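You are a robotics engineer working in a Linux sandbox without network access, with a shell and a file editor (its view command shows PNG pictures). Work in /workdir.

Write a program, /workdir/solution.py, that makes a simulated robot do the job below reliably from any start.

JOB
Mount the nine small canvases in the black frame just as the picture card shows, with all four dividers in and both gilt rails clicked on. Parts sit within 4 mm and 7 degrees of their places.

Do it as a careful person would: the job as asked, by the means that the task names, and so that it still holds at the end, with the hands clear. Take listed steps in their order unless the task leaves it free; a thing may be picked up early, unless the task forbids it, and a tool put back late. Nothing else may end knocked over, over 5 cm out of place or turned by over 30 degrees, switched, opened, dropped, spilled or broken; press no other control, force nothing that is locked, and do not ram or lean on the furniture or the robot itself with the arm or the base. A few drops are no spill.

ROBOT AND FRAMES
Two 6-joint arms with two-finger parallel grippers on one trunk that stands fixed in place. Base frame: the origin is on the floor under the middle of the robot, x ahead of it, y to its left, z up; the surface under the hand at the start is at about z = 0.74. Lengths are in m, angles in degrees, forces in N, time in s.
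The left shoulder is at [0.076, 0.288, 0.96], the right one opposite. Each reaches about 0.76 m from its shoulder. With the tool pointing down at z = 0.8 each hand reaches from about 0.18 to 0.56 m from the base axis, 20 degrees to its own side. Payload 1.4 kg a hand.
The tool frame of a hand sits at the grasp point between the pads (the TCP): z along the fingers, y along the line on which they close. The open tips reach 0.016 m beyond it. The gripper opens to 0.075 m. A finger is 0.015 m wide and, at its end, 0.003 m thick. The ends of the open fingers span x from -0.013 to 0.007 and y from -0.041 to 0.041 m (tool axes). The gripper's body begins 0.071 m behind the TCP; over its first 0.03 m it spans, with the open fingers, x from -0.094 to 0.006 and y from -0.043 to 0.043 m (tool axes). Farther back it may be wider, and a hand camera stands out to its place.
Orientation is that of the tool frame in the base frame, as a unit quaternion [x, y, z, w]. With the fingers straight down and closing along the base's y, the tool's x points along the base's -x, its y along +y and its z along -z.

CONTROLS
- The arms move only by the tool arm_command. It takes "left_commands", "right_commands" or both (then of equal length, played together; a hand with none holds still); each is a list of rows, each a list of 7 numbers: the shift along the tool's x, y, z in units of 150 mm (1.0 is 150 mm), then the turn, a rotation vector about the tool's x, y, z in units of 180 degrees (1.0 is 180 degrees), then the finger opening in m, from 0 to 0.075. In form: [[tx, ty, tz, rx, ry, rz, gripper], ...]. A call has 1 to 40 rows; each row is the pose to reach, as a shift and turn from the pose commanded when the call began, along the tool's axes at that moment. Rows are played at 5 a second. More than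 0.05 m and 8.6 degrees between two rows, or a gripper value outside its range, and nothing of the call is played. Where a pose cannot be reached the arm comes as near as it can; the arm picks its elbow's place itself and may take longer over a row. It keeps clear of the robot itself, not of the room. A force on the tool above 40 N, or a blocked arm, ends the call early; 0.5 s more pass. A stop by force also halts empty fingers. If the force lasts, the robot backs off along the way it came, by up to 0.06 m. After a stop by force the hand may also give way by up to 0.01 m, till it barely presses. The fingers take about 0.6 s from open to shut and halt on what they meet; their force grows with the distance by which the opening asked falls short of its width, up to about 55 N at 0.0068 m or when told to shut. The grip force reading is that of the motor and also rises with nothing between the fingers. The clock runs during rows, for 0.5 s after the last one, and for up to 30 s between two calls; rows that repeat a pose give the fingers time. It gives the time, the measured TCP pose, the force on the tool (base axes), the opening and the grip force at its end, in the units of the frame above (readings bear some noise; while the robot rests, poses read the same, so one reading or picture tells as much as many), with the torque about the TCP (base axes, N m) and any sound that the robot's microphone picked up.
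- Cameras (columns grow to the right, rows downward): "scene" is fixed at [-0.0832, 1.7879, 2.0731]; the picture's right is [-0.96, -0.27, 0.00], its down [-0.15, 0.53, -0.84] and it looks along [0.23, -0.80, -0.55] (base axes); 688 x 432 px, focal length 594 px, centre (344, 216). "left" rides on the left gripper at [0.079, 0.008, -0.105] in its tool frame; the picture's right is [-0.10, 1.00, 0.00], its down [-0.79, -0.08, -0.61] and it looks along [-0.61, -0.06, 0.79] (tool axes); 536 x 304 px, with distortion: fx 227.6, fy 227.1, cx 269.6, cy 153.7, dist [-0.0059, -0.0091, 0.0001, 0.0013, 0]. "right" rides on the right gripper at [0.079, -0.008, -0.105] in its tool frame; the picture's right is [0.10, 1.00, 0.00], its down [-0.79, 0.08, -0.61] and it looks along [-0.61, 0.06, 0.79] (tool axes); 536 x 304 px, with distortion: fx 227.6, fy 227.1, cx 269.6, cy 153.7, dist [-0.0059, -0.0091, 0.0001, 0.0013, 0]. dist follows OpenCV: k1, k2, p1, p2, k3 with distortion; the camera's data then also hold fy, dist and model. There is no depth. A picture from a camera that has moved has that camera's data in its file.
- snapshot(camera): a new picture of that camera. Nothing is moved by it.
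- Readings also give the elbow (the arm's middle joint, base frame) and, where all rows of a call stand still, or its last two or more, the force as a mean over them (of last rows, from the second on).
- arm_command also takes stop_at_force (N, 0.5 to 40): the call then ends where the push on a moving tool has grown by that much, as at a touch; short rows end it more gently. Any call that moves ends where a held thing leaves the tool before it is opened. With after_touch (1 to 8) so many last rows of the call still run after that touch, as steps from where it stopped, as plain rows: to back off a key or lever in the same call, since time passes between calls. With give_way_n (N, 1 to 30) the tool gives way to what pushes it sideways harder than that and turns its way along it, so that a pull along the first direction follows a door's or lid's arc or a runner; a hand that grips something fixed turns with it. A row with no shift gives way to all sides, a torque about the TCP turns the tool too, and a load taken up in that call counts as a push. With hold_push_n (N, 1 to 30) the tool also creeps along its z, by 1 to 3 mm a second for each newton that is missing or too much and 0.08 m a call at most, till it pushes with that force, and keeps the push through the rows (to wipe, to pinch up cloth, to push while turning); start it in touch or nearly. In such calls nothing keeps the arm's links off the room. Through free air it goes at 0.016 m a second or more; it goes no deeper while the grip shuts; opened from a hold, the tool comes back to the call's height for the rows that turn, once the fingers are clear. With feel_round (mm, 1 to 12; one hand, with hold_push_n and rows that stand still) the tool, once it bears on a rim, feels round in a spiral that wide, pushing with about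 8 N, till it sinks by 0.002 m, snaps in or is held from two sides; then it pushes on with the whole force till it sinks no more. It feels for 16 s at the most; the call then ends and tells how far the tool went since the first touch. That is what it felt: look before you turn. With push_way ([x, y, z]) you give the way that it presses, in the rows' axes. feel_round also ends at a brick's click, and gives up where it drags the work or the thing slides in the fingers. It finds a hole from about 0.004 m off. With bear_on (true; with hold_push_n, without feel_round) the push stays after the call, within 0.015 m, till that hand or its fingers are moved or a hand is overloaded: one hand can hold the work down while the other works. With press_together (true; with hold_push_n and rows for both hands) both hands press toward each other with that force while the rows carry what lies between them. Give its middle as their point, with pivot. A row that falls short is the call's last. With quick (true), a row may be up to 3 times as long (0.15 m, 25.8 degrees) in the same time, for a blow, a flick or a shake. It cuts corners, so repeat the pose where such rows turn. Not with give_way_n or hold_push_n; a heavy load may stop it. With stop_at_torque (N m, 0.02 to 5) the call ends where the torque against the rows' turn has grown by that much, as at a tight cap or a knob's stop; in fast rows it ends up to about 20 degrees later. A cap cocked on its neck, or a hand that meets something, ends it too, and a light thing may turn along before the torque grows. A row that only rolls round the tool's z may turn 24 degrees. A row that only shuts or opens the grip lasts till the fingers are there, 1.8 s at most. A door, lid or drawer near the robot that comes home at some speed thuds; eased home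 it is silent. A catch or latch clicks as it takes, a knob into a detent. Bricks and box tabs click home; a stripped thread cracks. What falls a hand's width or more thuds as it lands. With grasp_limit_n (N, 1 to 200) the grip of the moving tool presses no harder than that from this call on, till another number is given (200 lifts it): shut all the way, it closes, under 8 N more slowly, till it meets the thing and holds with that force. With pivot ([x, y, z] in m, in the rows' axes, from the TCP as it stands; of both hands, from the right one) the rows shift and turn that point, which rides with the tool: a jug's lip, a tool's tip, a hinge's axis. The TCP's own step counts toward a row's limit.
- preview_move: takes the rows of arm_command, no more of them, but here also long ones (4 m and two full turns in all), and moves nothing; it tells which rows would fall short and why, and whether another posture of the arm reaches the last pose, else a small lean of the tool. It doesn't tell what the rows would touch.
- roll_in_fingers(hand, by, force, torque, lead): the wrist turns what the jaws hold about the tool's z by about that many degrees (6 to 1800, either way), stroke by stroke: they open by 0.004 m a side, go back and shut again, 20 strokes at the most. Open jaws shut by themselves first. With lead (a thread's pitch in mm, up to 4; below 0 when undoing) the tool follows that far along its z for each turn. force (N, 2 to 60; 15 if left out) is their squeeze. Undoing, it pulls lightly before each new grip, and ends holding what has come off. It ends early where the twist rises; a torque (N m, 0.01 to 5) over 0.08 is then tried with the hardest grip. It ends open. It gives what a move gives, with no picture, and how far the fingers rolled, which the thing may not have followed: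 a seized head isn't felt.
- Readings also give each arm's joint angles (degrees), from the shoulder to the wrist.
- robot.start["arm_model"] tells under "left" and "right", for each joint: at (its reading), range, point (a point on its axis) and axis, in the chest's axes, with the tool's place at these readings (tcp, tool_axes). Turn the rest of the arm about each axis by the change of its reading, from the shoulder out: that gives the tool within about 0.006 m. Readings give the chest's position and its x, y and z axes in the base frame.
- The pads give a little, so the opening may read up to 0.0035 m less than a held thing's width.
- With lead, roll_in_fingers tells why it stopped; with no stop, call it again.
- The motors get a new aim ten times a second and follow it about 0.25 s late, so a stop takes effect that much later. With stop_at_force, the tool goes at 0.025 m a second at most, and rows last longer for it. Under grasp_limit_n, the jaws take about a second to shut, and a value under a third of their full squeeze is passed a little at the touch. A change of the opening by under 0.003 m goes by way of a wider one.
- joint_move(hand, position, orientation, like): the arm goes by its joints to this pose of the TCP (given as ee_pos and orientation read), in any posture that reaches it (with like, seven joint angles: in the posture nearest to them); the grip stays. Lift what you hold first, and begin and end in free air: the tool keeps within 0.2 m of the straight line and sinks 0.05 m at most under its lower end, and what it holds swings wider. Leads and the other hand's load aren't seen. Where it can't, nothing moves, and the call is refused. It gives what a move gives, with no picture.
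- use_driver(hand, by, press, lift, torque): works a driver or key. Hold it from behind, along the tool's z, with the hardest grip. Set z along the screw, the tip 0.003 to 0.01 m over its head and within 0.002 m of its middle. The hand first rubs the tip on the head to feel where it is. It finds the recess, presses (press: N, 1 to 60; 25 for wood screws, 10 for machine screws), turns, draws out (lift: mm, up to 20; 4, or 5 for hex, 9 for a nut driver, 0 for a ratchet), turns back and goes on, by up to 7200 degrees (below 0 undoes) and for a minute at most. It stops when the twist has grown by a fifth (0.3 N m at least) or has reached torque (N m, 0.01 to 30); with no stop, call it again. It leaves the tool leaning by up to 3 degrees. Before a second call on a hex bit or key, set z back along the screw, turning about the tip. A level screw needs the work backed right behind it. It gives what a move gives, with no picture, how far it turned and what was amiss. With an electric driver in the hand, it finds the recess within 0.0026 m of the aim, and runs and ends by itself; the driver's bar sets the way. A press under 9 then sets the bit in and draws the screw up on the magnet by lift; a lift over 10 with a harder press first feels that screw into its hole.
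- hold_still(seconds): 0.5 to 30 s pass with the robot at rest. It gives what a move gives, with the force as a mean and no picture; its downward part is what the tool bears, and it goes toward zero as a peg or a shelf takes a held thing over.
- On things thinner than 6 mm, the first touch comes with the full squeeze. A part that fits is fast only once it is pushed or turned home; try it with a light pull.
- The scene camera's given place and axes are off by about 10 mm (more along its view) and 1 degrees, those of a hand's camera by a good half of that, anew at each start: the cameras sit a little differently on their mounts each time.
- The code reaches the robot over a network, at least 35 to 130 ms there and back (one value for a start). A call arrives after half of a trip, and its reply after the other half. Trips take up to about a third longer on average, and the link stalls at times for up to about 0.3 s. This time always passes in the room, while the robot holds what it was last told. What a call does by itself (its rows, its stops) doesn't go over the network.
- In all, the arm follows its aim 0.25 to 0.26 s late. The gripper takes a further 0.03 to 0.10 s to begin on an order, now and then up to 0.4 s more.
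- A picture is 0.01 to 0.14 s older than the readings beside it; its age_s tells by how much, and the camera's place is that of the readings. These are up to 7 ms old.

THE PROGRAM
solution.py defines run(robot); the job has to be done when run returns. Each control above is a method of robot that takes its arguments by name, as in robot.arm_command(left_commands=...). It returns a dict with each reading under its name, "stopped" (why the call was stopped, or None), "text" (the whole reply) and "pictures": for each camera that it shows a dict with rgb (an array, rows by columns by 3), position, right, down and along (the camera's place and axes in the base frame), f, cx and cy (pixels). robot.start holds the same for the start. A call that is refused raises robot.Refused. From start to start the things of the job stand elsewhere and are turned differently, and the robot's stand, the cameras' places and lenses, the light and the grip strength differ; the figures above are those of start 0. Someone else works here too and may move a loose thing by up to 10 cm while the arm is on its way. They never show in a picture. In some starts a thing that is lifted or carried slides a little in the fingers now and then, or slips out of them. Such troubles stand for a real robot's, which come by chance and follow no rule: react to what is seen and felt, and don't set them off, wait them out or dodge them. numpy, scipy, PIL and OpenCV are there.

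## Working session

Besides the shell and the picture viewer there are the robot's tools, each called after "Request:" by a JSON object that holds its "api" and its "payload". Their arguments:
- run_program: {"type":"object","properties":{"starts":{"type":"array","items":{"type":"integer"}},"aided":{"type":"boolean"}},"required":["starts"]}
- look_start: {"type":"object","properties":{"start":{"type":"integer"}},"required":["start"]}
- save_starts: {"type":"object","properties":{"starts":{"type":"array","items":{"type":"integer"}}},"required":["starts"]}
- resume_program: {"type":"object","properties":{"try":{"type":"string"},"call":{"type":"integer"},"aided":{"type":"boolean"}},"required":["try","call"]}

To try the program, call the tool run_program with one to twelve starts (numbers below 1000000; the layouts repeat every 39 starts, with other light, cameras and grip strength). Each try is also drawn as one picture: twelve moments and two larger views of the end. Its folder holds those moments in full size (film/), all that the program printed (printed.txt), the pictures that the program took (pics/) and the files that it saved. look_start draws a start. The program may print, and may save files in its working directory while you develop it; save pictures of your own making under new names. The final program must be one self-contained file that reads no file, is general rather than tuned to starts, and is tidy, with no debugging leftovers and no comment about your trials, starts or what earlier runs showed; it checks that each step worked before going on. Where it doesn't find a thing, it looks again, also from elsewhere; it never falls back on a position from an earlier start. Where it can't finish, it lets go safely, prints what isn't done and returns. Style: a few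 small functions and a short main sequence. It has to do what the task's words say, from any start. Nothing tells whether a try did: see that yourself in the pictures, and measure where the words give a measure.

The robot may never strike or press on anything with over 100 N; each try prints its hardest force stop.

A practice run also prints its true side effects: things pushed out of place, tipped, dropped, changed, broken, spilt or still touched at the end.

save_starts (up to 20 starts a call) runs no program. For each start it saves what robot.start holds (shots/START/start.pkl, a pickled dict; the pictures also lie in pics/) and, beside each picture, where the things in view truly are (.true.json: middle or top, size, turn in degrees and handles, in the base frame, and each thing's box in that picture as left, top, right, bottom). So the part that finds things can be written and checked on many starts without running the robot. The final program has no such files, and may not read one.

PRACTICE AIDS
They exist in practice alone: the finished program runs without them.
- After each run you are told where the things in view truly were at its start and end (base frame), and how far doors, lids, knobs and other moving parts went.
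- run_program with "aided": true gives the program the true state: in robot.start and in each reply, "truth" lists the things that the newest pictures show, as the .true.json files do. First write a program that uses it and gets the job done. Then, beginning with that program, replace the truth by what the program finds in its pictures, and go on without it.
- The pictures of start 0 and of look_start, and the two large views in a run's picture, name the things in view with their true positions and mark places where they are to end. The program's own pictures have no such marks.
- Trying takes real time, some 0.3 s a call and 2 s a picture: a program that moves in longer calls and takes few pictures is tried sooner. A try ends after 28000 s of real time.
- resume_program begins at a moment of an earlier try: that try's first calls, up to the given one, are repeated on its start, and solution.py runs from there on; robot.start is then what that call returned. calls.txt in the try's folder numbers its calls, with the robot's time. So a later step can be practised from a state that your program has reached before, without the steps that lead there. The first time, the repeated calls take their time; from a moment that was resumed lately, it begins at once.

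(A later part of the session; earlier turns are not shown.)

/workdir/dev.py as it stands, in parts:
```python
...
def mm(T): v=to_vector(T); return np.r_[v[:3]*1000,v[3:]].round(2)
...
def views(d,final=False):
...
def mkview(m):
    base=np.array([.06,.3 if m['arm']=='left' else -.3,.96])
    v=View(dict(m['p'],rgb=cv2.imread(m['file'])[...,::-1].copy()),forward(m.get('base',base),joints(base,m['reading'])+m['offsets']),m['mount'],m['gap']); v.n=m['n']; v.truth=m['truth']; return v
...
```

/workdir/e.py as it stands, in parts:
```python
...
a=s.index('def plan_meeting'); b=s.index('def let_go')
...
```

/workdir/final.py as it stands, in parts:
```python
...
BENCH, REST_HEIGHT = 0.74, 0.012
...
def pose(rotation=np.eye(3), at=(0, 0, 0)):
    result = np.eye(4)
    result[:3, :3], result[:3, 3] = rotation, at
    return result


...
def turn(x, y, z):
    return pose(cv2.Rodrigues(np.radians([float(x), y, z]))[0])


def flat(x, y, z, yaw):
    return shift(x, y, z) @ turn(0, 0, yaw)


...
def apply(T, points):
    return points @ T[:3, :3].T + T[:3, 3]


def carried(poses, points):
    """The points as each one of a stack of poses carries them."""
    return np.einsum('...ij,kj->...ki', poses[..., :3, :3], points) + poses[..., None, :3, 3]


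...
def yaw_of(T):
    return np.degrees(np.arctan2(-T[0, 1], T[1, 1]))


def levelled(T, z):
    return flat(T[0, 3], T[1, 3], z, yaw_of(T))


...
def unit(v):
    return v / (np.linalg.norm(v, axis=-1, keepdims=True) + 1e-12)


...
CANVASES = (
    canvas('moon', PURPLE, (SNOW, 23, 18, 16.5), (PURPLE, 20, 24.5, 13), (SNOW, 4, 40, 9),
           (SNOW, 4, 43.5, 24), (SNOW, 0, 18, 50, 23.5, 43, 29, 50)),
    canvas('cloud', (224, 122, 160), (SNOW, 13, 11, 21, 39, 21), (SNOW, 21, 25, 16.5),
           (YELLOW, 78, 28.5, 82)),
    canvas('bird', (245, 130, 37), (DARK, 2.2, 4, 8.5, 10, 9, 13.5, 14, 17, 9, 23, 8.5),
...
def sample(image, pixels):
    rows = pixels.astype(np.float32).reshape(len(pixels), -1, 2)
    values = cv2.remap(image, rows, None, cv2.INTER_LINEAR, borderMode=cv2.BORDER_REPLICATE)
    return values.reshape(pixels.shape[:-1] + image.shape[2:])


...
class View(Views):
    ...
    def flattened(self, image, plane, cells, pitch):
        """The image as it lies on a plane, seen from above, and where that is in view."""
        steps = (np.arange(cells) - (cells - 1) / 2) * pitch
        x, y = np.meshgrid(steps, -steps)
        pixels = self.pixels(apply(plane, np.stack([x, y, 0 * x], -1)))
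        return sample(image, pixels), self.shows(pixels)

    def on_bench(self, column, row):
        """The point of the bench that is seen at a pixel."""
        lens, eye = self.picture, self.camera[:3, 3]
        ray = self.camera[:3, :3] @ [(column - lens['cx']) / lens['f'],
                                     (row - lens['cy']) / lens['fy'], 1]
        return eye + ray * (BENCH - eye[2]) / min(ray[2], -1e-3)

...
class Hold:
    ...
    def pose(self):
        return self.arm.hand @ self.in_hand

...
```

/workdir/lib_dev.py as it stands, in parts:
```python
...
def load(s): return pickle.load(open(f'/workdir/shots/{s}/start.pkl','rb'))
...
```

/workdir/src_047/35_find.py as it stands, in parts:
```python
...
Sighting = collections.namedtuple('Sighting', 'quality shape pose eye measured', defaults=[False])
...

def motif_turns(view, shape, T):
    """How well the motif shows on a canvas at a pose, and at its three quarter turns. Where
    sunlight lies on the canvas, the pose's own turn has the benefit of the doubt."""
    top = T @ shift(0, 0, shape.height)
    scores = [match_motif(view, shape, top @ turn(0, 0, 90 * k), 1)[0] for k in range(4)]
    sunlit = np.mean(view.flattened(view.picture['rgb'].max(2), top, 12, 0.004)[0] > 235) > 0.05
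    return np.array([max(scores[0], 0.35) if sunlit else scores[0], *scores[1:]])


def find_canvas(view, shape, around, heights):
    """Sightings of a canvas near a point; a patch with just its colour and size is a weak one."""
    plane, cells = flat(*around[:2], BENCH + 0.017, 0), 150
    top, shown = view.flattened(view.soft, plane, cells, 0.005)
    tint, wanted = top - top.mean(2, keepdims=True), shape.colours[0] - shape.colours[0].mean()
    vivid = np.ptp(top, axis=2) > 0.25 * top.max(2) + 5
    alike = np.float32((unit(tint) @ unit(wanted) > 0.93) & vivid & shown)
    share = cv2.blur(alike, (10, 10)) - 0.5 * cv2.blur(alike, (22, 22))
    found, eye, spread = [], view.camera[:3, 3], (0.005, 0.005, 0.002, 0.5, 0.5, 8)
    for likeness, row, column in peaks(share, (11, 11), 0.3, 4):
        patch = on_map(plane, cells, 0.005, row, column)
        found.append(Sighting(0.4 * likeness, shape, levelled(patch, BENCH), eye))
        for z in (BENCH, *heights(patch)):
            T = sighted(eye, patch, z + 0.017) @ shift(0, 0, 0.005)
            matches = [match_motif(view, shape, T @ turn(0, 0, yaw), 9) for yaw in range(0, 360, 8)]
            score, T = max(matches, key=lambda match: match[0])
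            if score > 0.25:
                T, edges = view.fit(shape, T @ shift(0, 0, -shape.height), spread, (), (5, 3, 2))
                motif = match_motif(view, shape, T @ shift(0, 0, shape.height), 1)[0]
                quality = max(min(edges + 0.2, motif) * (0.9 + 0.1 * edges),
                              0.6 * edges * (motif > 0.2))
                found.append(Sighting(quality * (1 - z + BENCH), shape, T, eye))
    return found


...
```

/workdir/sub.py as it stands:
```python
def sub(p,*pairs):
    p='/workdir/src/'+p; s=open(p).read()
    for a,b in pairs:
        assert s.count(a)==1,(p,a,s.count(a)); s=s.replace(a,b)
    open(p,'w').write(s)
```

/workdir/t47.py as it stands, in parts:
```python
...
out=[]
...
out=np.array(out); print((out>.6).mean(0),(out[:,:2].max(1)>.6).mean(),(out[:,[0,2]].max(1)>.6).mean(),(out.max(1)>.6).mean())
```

View /workdir/v/a.png

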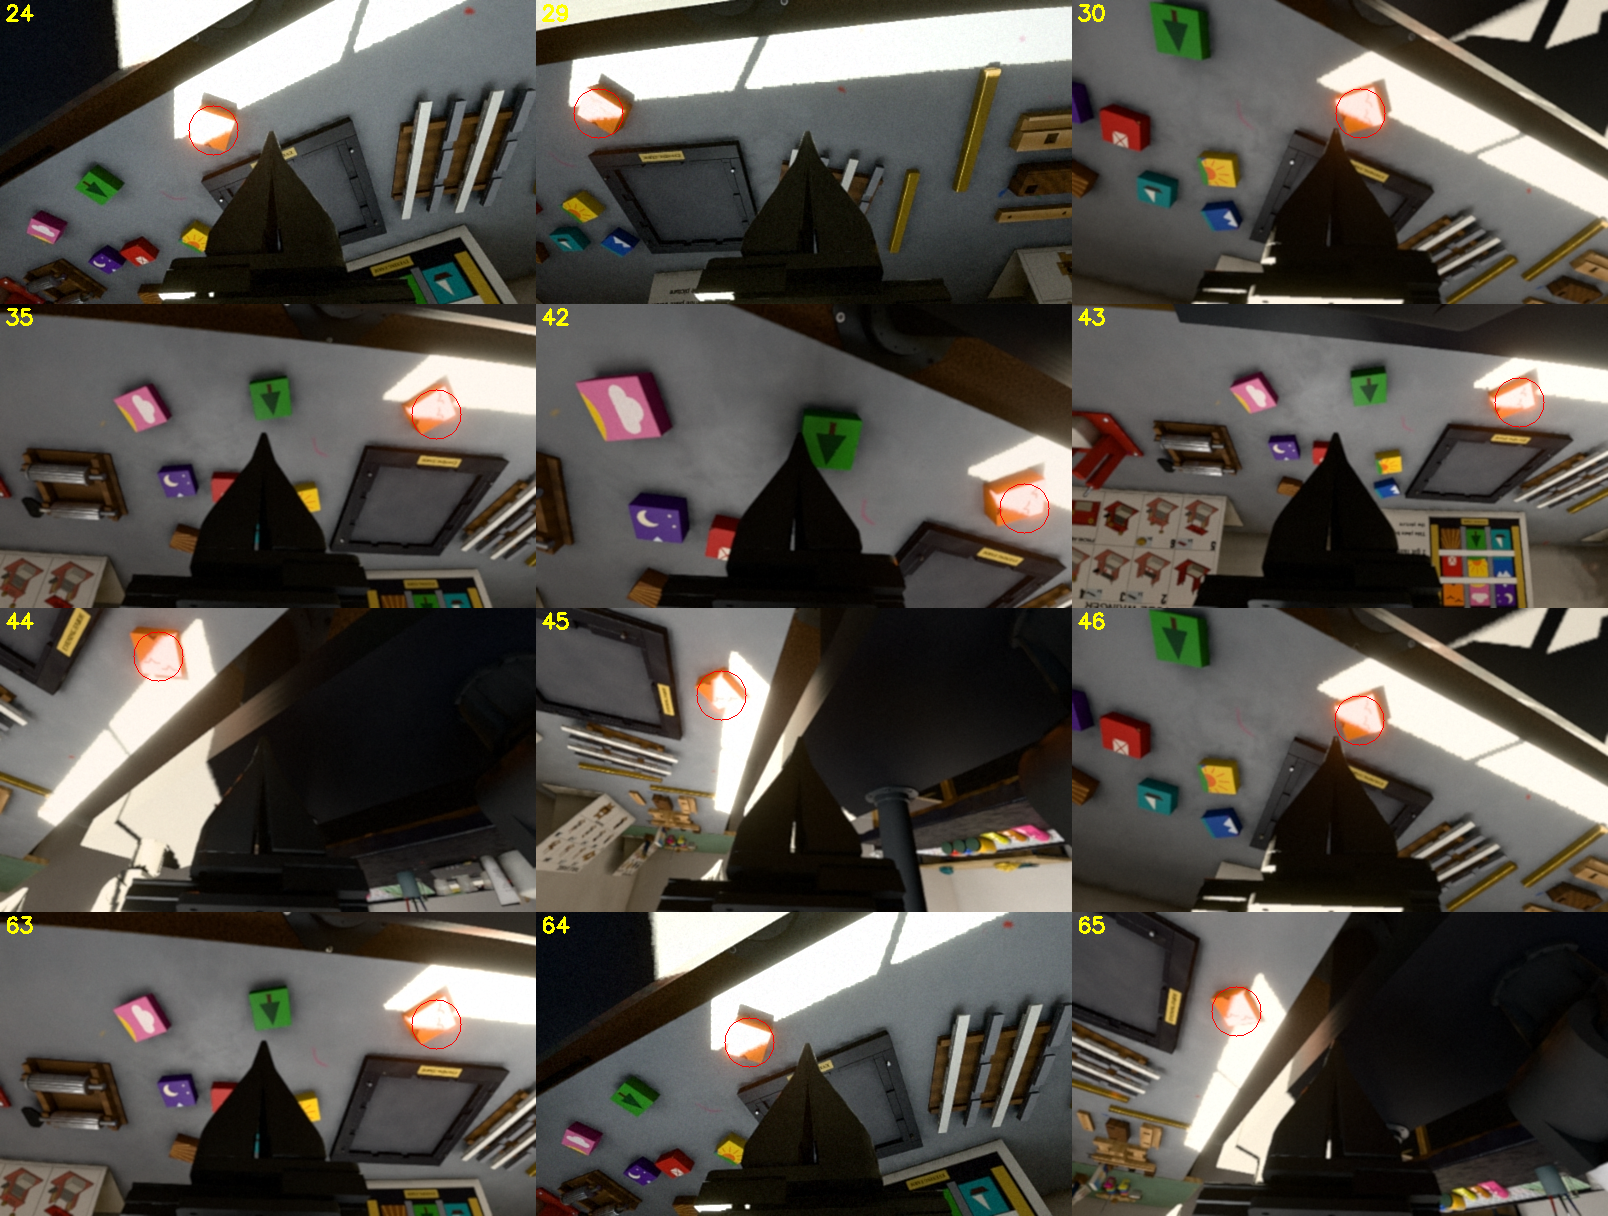

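Request:
{"api": "save_starts", "payload": {"starts": [200,201,202,203,204,205,206,207,208,209,210,211,212,213,214,215,216,217,218,219]}}

```text
shots/200: start.pkl, pics/000_scene.true.json, pics/000_right.true.json, pics/000_left.true.json
shots/201: start.pkl, pics/000_scene.true.json, pics/000_right.true.json, pics/000_left.true.json
shots/202: start.pkl, pics/000_scene.true.json, pics/000_right.true.json, pics/000_left.true.json
shots/203: start.pkl, pics/000_scene.true.json, pics/000_right.true.json, pics/000_left.true.json
shots/204: start.pkl, pics/000_scene.true.json, pics/000_right.true.json, pics/000_left.true.json
shots/205: start.pkl, pics/000_scene.true.json, pics/000_right.true.json, pics/000_left.true.json
shots/206: start.pkl, pics/000_scene.true.json, pics/000_right.true.json, pics/000_left.true.json
shots/207: start.pkl, pics/000_scene.true.json, pics/000_right.true.json, pics/000_left.true.json
shots/208: start.pkl, pics/000_scene.true.json, pics/000_right.true.json, pics/000_left.true.json
shots/209: start.pkl, pics/000_scene.true.json, pics/000_right.true.json, pics/000_left.true.json
shots/210: start.pkl, pics/000_scene.true.json, pics/000_right.true.json, pics/000_left.true.json
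shots/211: start.pkl, pics/000_scene.true.json, pics/000_right.true.json, pics/000_left.true.json
shots/212: start.pkl, pics/000_scene.true.json, pics/000_right.true.json, pics/000_left.true.json
shots/213: start.pkl, pics/000_scene.true.json, pics/000_right.true.json, pics/000_left.true.json
shots/214: start.pkl, pics/000_scene.true.json, pics/000_right.true.json, pics/000_left.true.json
shots/215: start.pkl, pics/000_scene.true.json, pics/000_right.true.json, pics/000_left.true.json
shots/216: start.pkl, pics/000_scene.true.json, pics/000_right.true.json, pics/000_left.true.json
shots/217: start.pkl, pics/000_scene.true.json, pics/000_right.true.json, pics/000_left.true.json
shots/218: start.pkl, pics/000_scene.true.json, pics/000_right.true.json, pics/000_left.true.json
shots/219: start.pkl, pics/000_scene.true.json, pics/000_right.true.json, pics/000_left.true.json
```

```bash
cd /workdir; ls shots | wc -l; ls shots/200 shots/200/pics; head -c 700 shots/200/pics/*scene*.true.json; sed -n '/^def find_glare/,/^def /p;/^class Sighting/,/^def /p' src/35_find.py; sed -n 1,58p src/35_find.py; sed -n 1,36p src/30_view.py
```

```text
59
shots/200:
pics
start.pkl

shots/200/pics:
000_left.json
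000_left.png
000_left.true.json
000_right.json
000_right.png
000_right.true.json
000_scene.json
000_scene.png
000_scene.true.json
{"time_s": 0.0, "things": [{"name": "floater frame", "centre": [0.368, -0.053, 0.751], "size": [0.244, 0.244, 0.023], "yaw": -91.0, "tilt": 0, "foot_top_z": [0.74, 0.763], "box": [279, 207, 368, 265]}, {"name": "short divider", "centre": [0.407, 0.258, 0.757], "size": [0.014, 0.196, 0.01], "yaw": -83.0, "tilt": 0, "foot_top_z": [0.752, 0.762], "box": [264, 184, 298, 207]}, {"name": "long divider", "centre": [0.413, 0.214, 0.757], "size": [0.014, 0.208, 0.01], "yaw": -83.0, "tilt": 0, "foot_top_z": [0.752, 0.762], "box": [271, 191, 299, 210]}, {"name": "short divider", "centre": [0.418, 0.17, 0.757], "size": [0.014, 0.196, 0.01], "yaw": -83.0, "tilt": 0, "foot_top_z": [0.752, 0.762], "box": [def find_glare(views):
    """The points of the bench that lie in sunlight, where pictures show little."""
    spots = np.array([(x, y, BENCH) for x in np.arange(0.2, 0.7, 0.02)
                      for y in np.arange(-0.6, 0.6, 0.02)])
    patch = spots[:, None] + 0.012 * np.array([(1, 1, 0), (1, -1, 0), (-1, 1, 0), (-1, -1, 0)])
    lit = np.any([sample(view.burnt * view.clear, view.pixels(patch)).all(1) for view in views], 0)
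    say('  glare', lit.sum())  # DEV
    return KDTree([(9, 9), *spots[lit, :2]])


# ---------------------------------------------------------------- finding things

Sighting = collections.namedtuple('Sighting', 'quality shape pose eye measured', defaults=[False])


def peaks(score, apart, least, most):
    """The highest local maxima as (score, row, column)."""
    highest = cv2.dilate(score, np.ones(apart, np.uint8))
    rows, columns = np.nonzero((score >= highest) & (score > least))
    found = []
    for value, row, column in sorted(zip(score[rows, columns], rows, columns), reverse=True):
        if all(abs(row - r) > apart[0] / 2 or abs(column - c) > apart[1] / 2 for _, r, c in found):
            found.append((value, row, column))
            if len(found) == most:
                break
    return found


def on_map(plane, cells, pitch, row, column):
    return plane @ shift((column - (cells - 1) / 2) * pitch, ((cells - 1) / 2 - row) * pitch, 0)


def sighted(eye, T, z):
    """The level pose at height z on the line of sight to T."""
    return flat(*(eye + (T[:3, 3] - eye) * (z - eye[2]) / (T[2, 3] - eye[2])), yaw_of(T))


def coincide(A, B, across, up):
    """Whether two bars lie along the same line."""
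    between = np.abs(inverse(A) @ B)
    return between[0, 0] > 0.98 and (between[:3, 3] < (across, 0.12, up)).all()


def sweep(view, feature, plane, reach, pitch, yaws, rate, apart):
    """Turns a top view through the yaws and gives the poses that are rated best, best first."""
    cells = int(2 * reach / pitch)
    top, shown = view.flattened(feature, plane, cells, pitch)
    top, found = np.where(shown, top, np.nan).astype(np.float32), []
    for yaw in yaws:
        matrix = cv2.getRotationMatrix2D(((cells - 1) / 2,) * 2, -float(yaw), 1)
        score = rate(cv2.warpAffine(top, matrix, (cells, cells), borderValue=np.nan))
        found += [(value, on_map(plane @ turn(0, 0, yaw), cells, pitch, row, column))
                  for value, row, column in peaks(score, apart, 0.4, 8)]
    return [T for _, T in sorted(found, key=lambda item: -item[0])]


def dark_squares(top):
    """How much each place of a top view looks like the middle of the frame."""
    total = 0
    for axis, side in itertools.product((0, 1), (1, -1)):
        step = np.roll(top, 2 * side, axis) - np.roll(top, -2 * side, axis)
        step = np.nan_to_num(np.clip(step / 0.5, 0, 1), nan=0.2)
        step = cv2.blur(cv2.dilate(step, np.ones((5, 1) if axis == 0 else (1, 5))),
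                        (56, 1) if axis == 0 else (1, 56))
        total = total + np.roll(step, 30 * side, axis) / 4
    return total


# ---------------------------------------------------------------- pictures

FINGER_OUTLINE = np.array([(-50.2, 2.3, -35.9), (-7.3, -0.2, 12.4), (4.9, 0.5, 15.9),
                           (6.4, 2.6, 14), (6.1, 7.6, -12.4), (6.4, 23, -50.2),
                           (11.7, 19.8, -60.9)]) / 1000
FINGER_ROOT = np.array([(6, 0, -60), (-60, 0, -60), (6, 0, 15)]) / 1000


def sample(image, pixels):
    rows = pixels.astype(np.float32).reshape(len(pixels), -1, 2)
    values = cv2.remap(image, rows, None, cv2.INTER_LINEAR, borderMode=cv2.BORDER_REPLICATE)
    return values.reshape(pixels.shape[:-1] + image.shape[2:])


def balanced(rgb):
    """The picture without its colour cast."""
    pixels = cv2.blur(rgb, (5, 5))[:220:4, ::4].reshape(-1, 3) + 1
    level = pixels.mean(1)
    grey = (np.ptp(pixels, axis=1) < 0.35 * level) & (level > 40) & (level < 200)
    cast = np.median(pixels[grey] / level[grey, None], 0) if grey.any() else 1
    return rgb / np.float32(cast)


def find_edges(image, pixels, normals, contrast, search):
    """The offset along each normal to the best step of the given colour, and its strength."""
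    steps = np.arange(-search - 1.5, search + 1.6, 0.5)
    line = pixels[:, None] + steps[None, :, None] * normals[:, None]
    along = normals[:, None, ::-1] * [1, -1]
    profile = np.mean([sample(image, line + a * along) for a in (-1.5, 0, 1.5)], 0)
    profile = np.einsum('nsc,nc->ns', profile, unit(contrast))
    slope, steps = profile[:, 4:] - profile[:, :-4], steps[3:-3]
    before, here, after = slope[:, :-2], slope[:, 1:-1], slope[:, 2:]
    strength = np.where((here >= before) & (here > after), np.maximum(here, 0), 0)
    best = (np.sqrt(strength) * np.exp(-0.5 * (steps / search) ** 2)).argmax(1)
```

```bash
cd /workdir; cat > t62.py <<'EOF'
import glob,json,cv2,numpy as np,sys
ims=[]
for d in sorted(glob.glob('shots/*'),key=lambda d:int(d[6:])):
    if int(d[6:])<int(sys.argv[1]): continue
    im=cv2.imread(d+'/pics/000_scene.png'); T=json.load(open(d+'/pics/000_scene.true.json'))['things']; out=[]
    hot=(im.min(2)>235)
    for t in T:
        if not any(k in t['name'] for k in('canvas','divider','gilt','frame')) or 'ledge' in t['name']: continue
        l,u,r,b=t['box']; s=hot[max(u-2,0):b+3,max(l-2,0):r+3].mean()
        if s>.1: out.append('%s %.1f'%(t['name'].replace(' canvas','').replace(' divider',''),s))
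    if out:
        print(d[6:],out); c=cv2.resize(im[120:400,200:480],None,fx=1.3,fy=1.3); cv2.putText(c,d[6:],(5,20),0,.7,(0,255,255),2); ims.append(c)
while len(ims)%4: ims.append(0*ims[0])
cv2.imwrite('v/a.png',np.vstack([np.hstack(ims[k:k+4]) for k in range(0,len(ims),4)]))
EOF
python3 t62.py 0
```

```text
Traceback (most recent call last):
  File "/workdir/t62.py", line 9, in <module>
    l,u,r,b=t['box']; s=hot[max(u-2,0):b+3,max(l-2,0):r+3].mean()
            ~^^^^^^^
KeyError: 'box'
```

View /workdir/v/a.png

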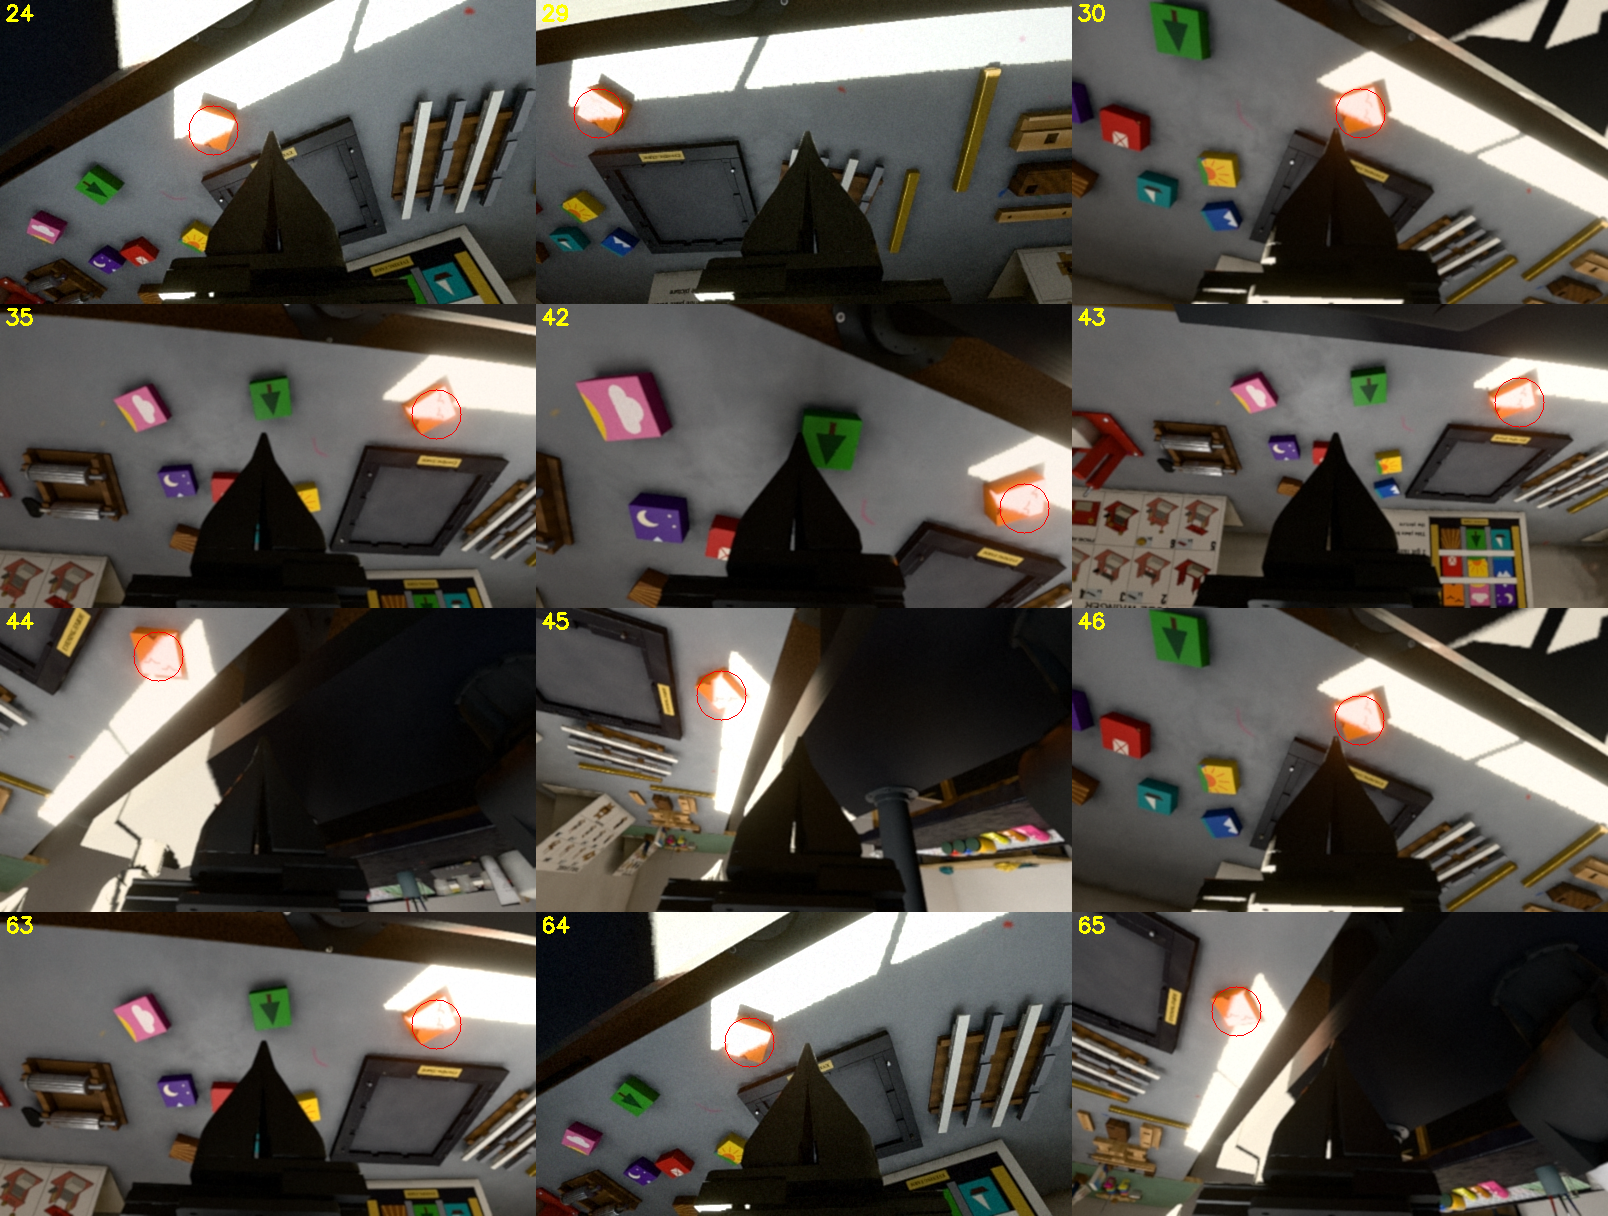

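Request:
{"api": "save_starts", "payload": {"starts": [220,221,222,223,224,225,226,227,228,229,230,231,232,233,234,235,236,237,238,239]}}

```text
shots/220: start.pkl, pics/000_scene.true.json, pics/000_right.true.json, pics/000_left.true.json
shots/221: start.pkl, pics/000_scene.true.json, pics/000_right.true.json, pics/000_left.true.json
shots/222: start.pkl, pics/000_scene.true.json, pics/000_right.true.json, pics/000_left.true.json
shots/223: start.pkl, pics/000_scene.true.json, pics/000_right.true.json, pics/000_left.true.json
shots/224: start.pkl, pics/000_scene.true.json, pics/000_right.true.json, pics/000_left.true.json
shots/225: start.pkl, pics/000_scene.true.json, pics/000_right.true.json, pics/000_left.true.json
shots/226: start.pkl, pics/000_scene.true.json, pics/000_right.true.json, pics/000_left.true.json
shots/227: start.pkl, pics/000_scene.true.json, pics/000_right.true.json, pics/000_left.true.json
shots/228: start.pkl, pics/000_scene.true.json, pics/000_right.true.json, pics/000_left.true.json
shots/229: start.pkl, pics/000_scene.true.json, pics/000_right.true.json, pics/000_left.true.json
shots/230: start.pkl, pics/000_scene.true.json, pics/000_right.true.json, pics/000_left.true.json
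shots/231: start.pkl, pics/000_scene.true.json, pics/000_right.true.json, pics/000_left.true.json
shots/232: start.pkl, pics/000_scene.true.json, pics/000_right.true.json, pics/000_left.true.json
shots/233: start.pkl, pics/000_scene.true.json, pics/000_right.true.json, pics/000_left.true.json
shots/234: start.pkl, pics/000_scene.true.json, pics/000_right.true.json, pics/000_left.true.json
shots/235: start.pkl, pics/000_scene.true.json, pics/000_right.true.json, pics/000_left.true.json
shots/236: start.pkl, pics/000_scene.true.json, pics/000_right.true.json, pics/000_left.true.json
shots/237: start.pkl, pics/000_scene.true.json, pics/000_right.true.json, pics/000_left.true.json
shots/238: start.pkl, pics/000_scene.true.json, pics/000_right.true.json, pics/000_left.true.json
shots/239: start.pkl, pics/000_scene.true.json, pics/000_right.true.json, pics/000_left.true.json
```

```bash
cd /workdir; sed -i "s/if not any(k in t/if 'box' not in t or not any(k in t/" t62.py; python3 t62.py 0
```

```text
2 ['floater frame 0.2', 'long 0.1', 'gilt rail 0.3']
4 ['lake 0.1']
8 ['field 0.1']
15 ['floater frame 0.2', 'long 0.1', 'short 0.1', 'long 0.1', 'mountain 0.1']
16 ['barn 0.1']
19 ['short 0.2', 'gilt rail 0.3', 'gilt rail 0.4']
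21 ['floater frame 0.1']
24 ['sun 0.2']
26 ['floater frame 0.2', 'long 0.1', 'long 0.1']
30 ['long 0.1']
31 ['long 0.2', 'long 0.1']
34 ['short 0.2', 'long 0.4']
38 ['short 0.1', 'short 0.1', 'long 0.1']
206 ['floater frame 0.1']
207 ['long 0.1', 'short 0.1', 'long 0.1']
209 ['long 0.1', 'short 0.1', 'long 0.2']
213 ['bird 0.2', 'mountain 0.1', 'sun 0.4']
217 ['floater frame 0.2', 'long 0.1']
220 ['short 0.2', 'long 0.2', 'short 0.2', 'long 0.2']
221 ['mountain 0.3']
223 ['long 0.1', 'short 0.2', 'long 0.1']
224 ['long 0.1', 'short 0.1']
226 ['floater frame 0.1', 'short 0.1', 'long 0.1', 'long 0.2']
227 ['long 0.1']
229 ['sun 0.1', 'tree 0.2']
232 ['long 0.1', 'short 0.1', 'long 0.1', 'moon 0.3']
236 ['long 0.1', 'short 0.1', 'long 0.1']
238 ['floater frame 0.2', 'long 0.3']
```

View /workdir/v/a.png

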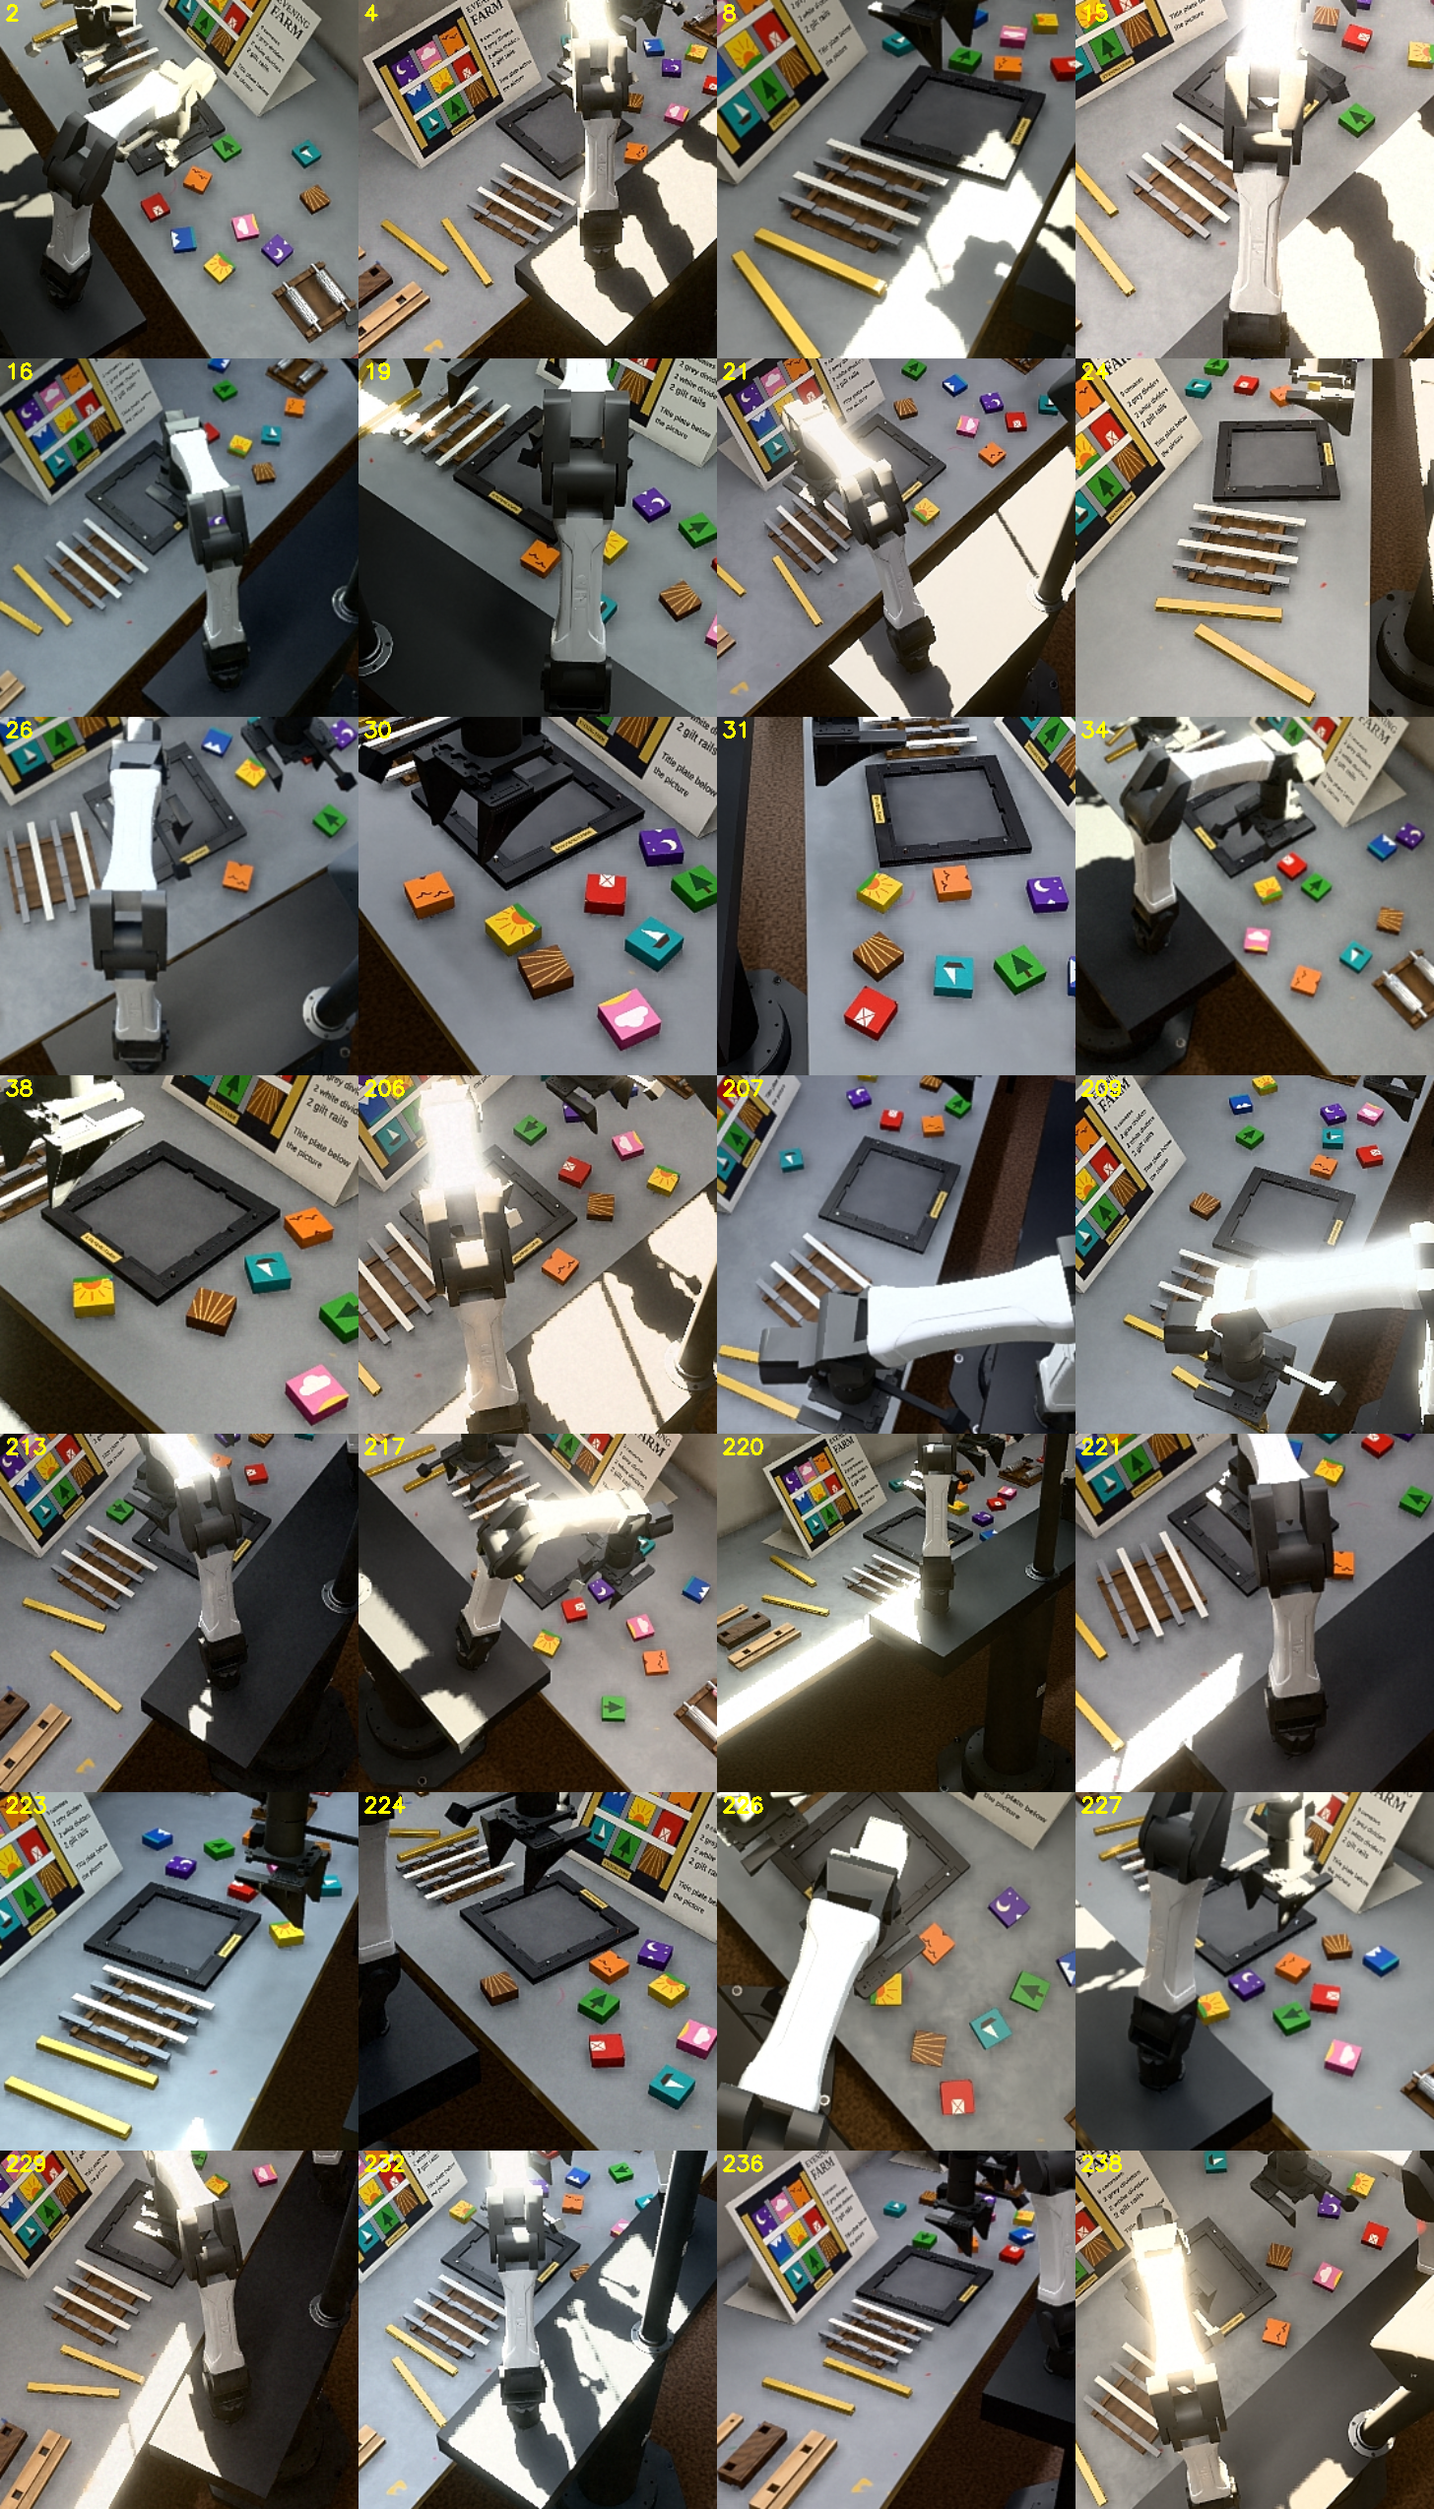

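```bash
cd /workdir; grep -H "glare" runs/0[34]*/log.txt | grep -v "glare 0" | cut -c1-60 | awk '{print $1,$3}' | tr '\n' ';'; echo; grep -l "glare" runs/0[34]*/log.txt | wc -l
```

```text
runs/036_start17/log.txt: 67;runs/036_start27/log.txt: 18;runs/036_start8/log.txt: 72;runs/037_start17/log.txt: 65;runs/037_start32/log.txt: 15;runs/037_start8/log.txt: 73;runs/039_start113/log.txt: 5;runs/044_start27/log.txt: 18;runs/045_start27/log.txt: 19;runs/045_start33/log.txt: 26;runs/047_start148/log.txt: 1;
68
```

```bash
cd /workdir; python3 - <<'EOF'
from sub import sub
sub('35_find.py',
("Sighting = collections.namedtuple('Sighting', 'quality shape pose eye measured', defaults=[False])",
"Sighting = collections.namedtuple('Sighting', 'quality shape pose eye measured sunlit',\n                                  defaults=(False, False))"),
('''def motif_turns(view, shape, T):''','''def is_sunlit(view, top):
    """Whether sunlight burns out some of a canvas's top."""
    return np.mean(view.flattened(view.picture['rgb'].max(2), top, 12, 0.004)[0] > 235) > 0.05


def has_colour(rgb, shape):
    tint, wanted = rgb - rgb.mean(2, keepdims=True), shape.colours[0] - shape.colours[0].mean()
    return (unit(tint) @ unit(wanted) > 0.93) & (np.ptp(rgb, axis=2) > 0.25 * rgb.max(2) + 5)


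def fit_sunlit(view, shape, guess):
    """Fits a canvas by its outline alone: inside, all is burnt out or has its colour, and
    outside nothing has that colour. Gives its pose, up to quarter turns, and how well it fits."""
    steps = np.arange(-0.024, 0.025, 0.003)
    poses = np.array([guess @ flat(x, y, 0, yaw)
                      for x in steps for y in steps for yaw in range(0, 90, 5)])
    side = np.array([(1, y, 0) for y in np.linspace(-1, 0.75, 8)])
    ring = np.concatenate([apply(turn(0, 0, 90 * k), side) for k in range(4)])

    def along(mask, half, z):
        pixels = view.pixels(carried(poses, half * ring + (0, 0, z)))
        return sample(np.float32(mask) * view.clear, pixels)

    own, bright = has_colour(view.sharp, shape), view.picture['rgb'].max(2) > 235
    inside, coloured = (np.mean([along(mask, 0.0225, z) for z in (0.003, 0.022)], (0, 2))
                        for mask in (own | bright, own))
    outside = np.minimum(along(own, 0.03, 0), along(own, 0.03, 0.022)).mean(1)
    best = np.argmax(inside + 0.3 * coloured - outside)
    say('    sunlit', shape.name, mm(poses[best]).round(), '%.2f %.2f %.2f' % (inside[best], coloured[best], outside[best]))  # DEV
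    return poses[best], 0.66 * (inside - outside)[best] * min(coloured[best] / 0.15, 1)


def motif_turns(view, shape, T):'''),
('''    sunlit = np.mean(view.flattened(view.picture['rgb'].max(2), top, 12, 0.004)[0] > 235) > 0.05
    return np.array([max(scores[0], 0.35) if sunlit else scores[0], *scores[1:]])''',
'''    return np.array([max(scores[0], 0.35) if is_sunlit(view, top) else scores[0], *scores[1:]])'''),
('''    tint, wanted = top - top.mean(2, keepdims=True), shape.colours[0] - shape.colours[0].mean()
    vivid = np.ptp(top, axis=2) > 0.25 * top.max(2) + 5
    alike = np.float32((unit(tint) @ unit(wanted) > 0.93) & vivid & shown)
''','''    alike = np.float32(has_colour(top, shape) & shown)
    burnt = view.flattened(view.picture['rgb'].min(2), plane, cells, 0.005)[0] > 180
    alike = np.maximum(alike, np.minimum(8 * cv2.blur(alike, (11, 11)), 0.8) * burnt, dtype='f4')
'''),
('''        found.append(Sighting(0.4 * likeness, shape, levelled(patch, BENCH), eye))
''','''        found.append(Sighting(0.4 * likeness, shape, levelled(patch, BENCH), eye))
        if is_sunlit(view, patch):
            T, quality = fit_sunlit(view, shape, levelled(patch, BENCH))
            found.append(Sighting(quality, shape, T, eye, sunlit=True))
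'''))
EOF
cat > t63.py <<'EOF'
exec(open('dev.py').read())
say=print
V=views('runs/047_start143'); c=np.array([.267,-.029,.762]); s=CANVASES[2]
for n in (24,29,30,35,42,43,44,45,63,65,87,88,89,90,91,96,97,102,104,105,122,127,129,196,198,199):
    v=mkview(V[n]); t=time.time(); f=[x for x in find_canvas(v,s,v.on_bench(268,90),lambda T:()) if x.quality>.22]
    print(n,V[n]['arm'],'%.1fs'%(time.time()-t),[('%.2f'%x.quality,x.sunlit,(x.pose[:2,3]*1000-c[:2]*1000).round().tolist(),round((yaw_of(x.pose)-44+45)%90-45)) for x in f if x.quality>.41 or x.sunlit])
EOF
python3 t63.py
```

```text
    sunlit bird canvas [169. -41. 740.   0.   0.  10.] 0.99 0.65 0.28
    sunlit bird canvas [264. -24. 740.   0.   0.  45.] 0.98 0.67 0.11
24 left 0.8s [('0.47', True, [-98.0, -12.0], -34), ('0.58', True, [-3.0, 5.0], 1)]
    sunlit bird canvas [164. -12. 740.   0.   0.   5.] 0.98 0.56 0.26
    sunlit bird canvas [183.  94. 740.   0.   0.   0.] 0.92 0.58 0.17
29 left 0.8s [('0.48', True, [-103.0, 17.0], -39), ('0.49', True, [-84.0, 123.0], -44)]
    sunlit bird canvas [266. -20. 740.   0.   0.  30.] 1.00 0.67 0.10
    sunlit bird canvas [183.  59. 740.   0.   0.  85.] 0.87 0.52 0.19
    sunlit bird canvas [184.  15. 740.   0.   0.  10.] 0.89 0.53 0.18
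30 right 1.0s [('0.59', True, [-1.0, 9.0], -14), ('0.45', True, [-84.0, 88.0], 41), ('0.47', True, [-83.0, 44.0], -34)]
    sunlit bird canvas [267. -39. 740.   0.   0.  55.] 0.98 0.59 0.03
35 right 0.6s [('0.63', True, [-0.0, -10.0], 11)]
    sunlit bird canvas [266. -39. 740.   0.   0.  45.] 1.00 0.62 0.00
42 right 0.6s [('0.66', True, [-1.0, -10.0], 1)]
    sunlit bird canvas [ 443. -184.  740.    0.    0.   15.] 0.69 0.67 0.01
43 right 0.5s [('0.45', True, [176.0, -155.0], -29)]
    sunlit bird canvas [270. -28. 740.   0.   0.  40.] 1.00 0.57 0.00
44 right 0.5s [('0.66', True, [3.0, 1.0], -4)]
    sunlit bird canvas [273. -31. 740.   0.   0.  45.] 1.00 0.55 0.00
45 right 0.5s [('0.66', True, [6.0, -2.0], 1)]
    sunlit bird canvas [266. -35. 740.   0.   0.  40.] 0.99 0.57 0.02
63 right 0.6s [('0.64', True, [-1.0, -6.0], -4)]
    sunlit bird canvas [271. -29. 740.   0.   0.  40.] 1.00 0.59 0.01
65 right 0.5s [('0.65', True, [4.0, 0.0], -4)]
    sunlit bird canvas [ 446. -180.  740.    0.    0.   20.] 0.77 0.76 0.00
    sunlit bird canvas [269. -14. 740.   0.   0.  45.] 0.97 0.68 0.14
    sunlit bird canvas [212. 162. 740.   0.   0.  55.] 0.82 0.27 0.09
87 right 1.0s [('0.51', True, [179.0, -151.0], -24), ('0.55', True, [2.0, 15.0], 1), ('0.48', True, [-55.0, 191.0], 11)]
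    sunlit bird canvas [204. 246. 740.   0.   0.  60.] 0.81 0.44 0.00
88 right 0.6s [('0.53', True, [-63.0, 275.0], 16)]
    sunlit bird canvas [ 444. -180.  740.    0.    0.   15.] 0.79 0.71 0.02
    sunlit bird canvas [268. -34. 740.   0.   0.  65.] 0.92 0.45 0.07
89 right 0.8s [('0.51', True, [177.0, -151.0], -29), ('0.56', True, [1.0, -5.0], 21)]
90 right 0.3s []
91 right 0.3s []
    sunlit bird canvas [270. -26. 740.   0.   0.  45.] 0.99 0.66 0.04
    sunlit bird canvas [161.  56. 740.   0.   0.   0.] 0.94 0.62 0.24
96 left 0.8s [('0.63', True, [3.0, 3.0], 1), ('0.46', True, [-106.0, 85.0], -44)]
    sunlit bird canvas [267. -27. 740.   0.   0.  35.] 1.00 0.68 0.04
97 left 0.5s [('0.63', True, [0.0, 2.0], -9)]
    sunlit bird canvas [ 441. -180.  740.    0.    0.   25.] 0.62 0.62 0.00
    sunlit bird canvas [267. -42. 740.   0.   0.  55.] 1.00 0.63 0.12
102 right 0.8s [('0.41', True, [174.0, -151.0], -19), ('0.58', True, [0.0, -13.0], 11)]
    sunlit bird canvas [269. -32. 740.   0.   0.  45.] 1.00 0.80 0.00
104 right 0.5s [('0.66', True, [2.0, -3.0], 1)]
    sunlit bird canvas [274. -32. 740.   0.   0.  40.] 1.00 0.60 0.00
105 right 0.5s [('0.66', True, [6.0, -3.0], -4)]
    sunlit bird canvas [ 440. -174.  740.    0.    0.   20.] 0.74 0.65 0.01
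    sunlit bird canvas [266. -24. 740.   0.   0.  30.] 0.99 0.70 0.08
122 left 0.8s [('0.48', True, [173.0, -145.0], -24), ('0.61', True, [-1.0, 5.0], -14)]
    sunlit bird canvas [168.  32. 740.   0.   0.   5.] 0.94 0.60 0.17
    sunlit bird canvas [264. -26. 740.   0.   0.  35.] 0.98 0.68 0.05
127 left 0.8s [('0.51', True, [-99.0, 61.0], -39), ('0.62', True, [-3.0, 3.0], -9)]
    sunlit bird canvas [160.  68. 740.   0.   0.   0.] 0.94 0.57 0.14
    sunlit bird canvas [268. -30. 740.   0.   0.  35.] 0.99 0.64 0.05
129 left 0.8s [('0.53', True, [-107.0, 97.0], -44), ('0.62', True, [1.0, -1.0], -9)]
    sunlit bird canvas [274. -32. 740.   0.   0.  45.] 1.00 0.65 0.00
196 right 0.5s [('0.66', True, [7.0, -3.0], 1)]
198 right 0.3s []
    sunlit bird canvas [268. -20. 740.   0.   0.  35.] 0.99 0.61 0.05
199 right 0.5s [('0.62', True, [1.0, 9.0], -9)]
```

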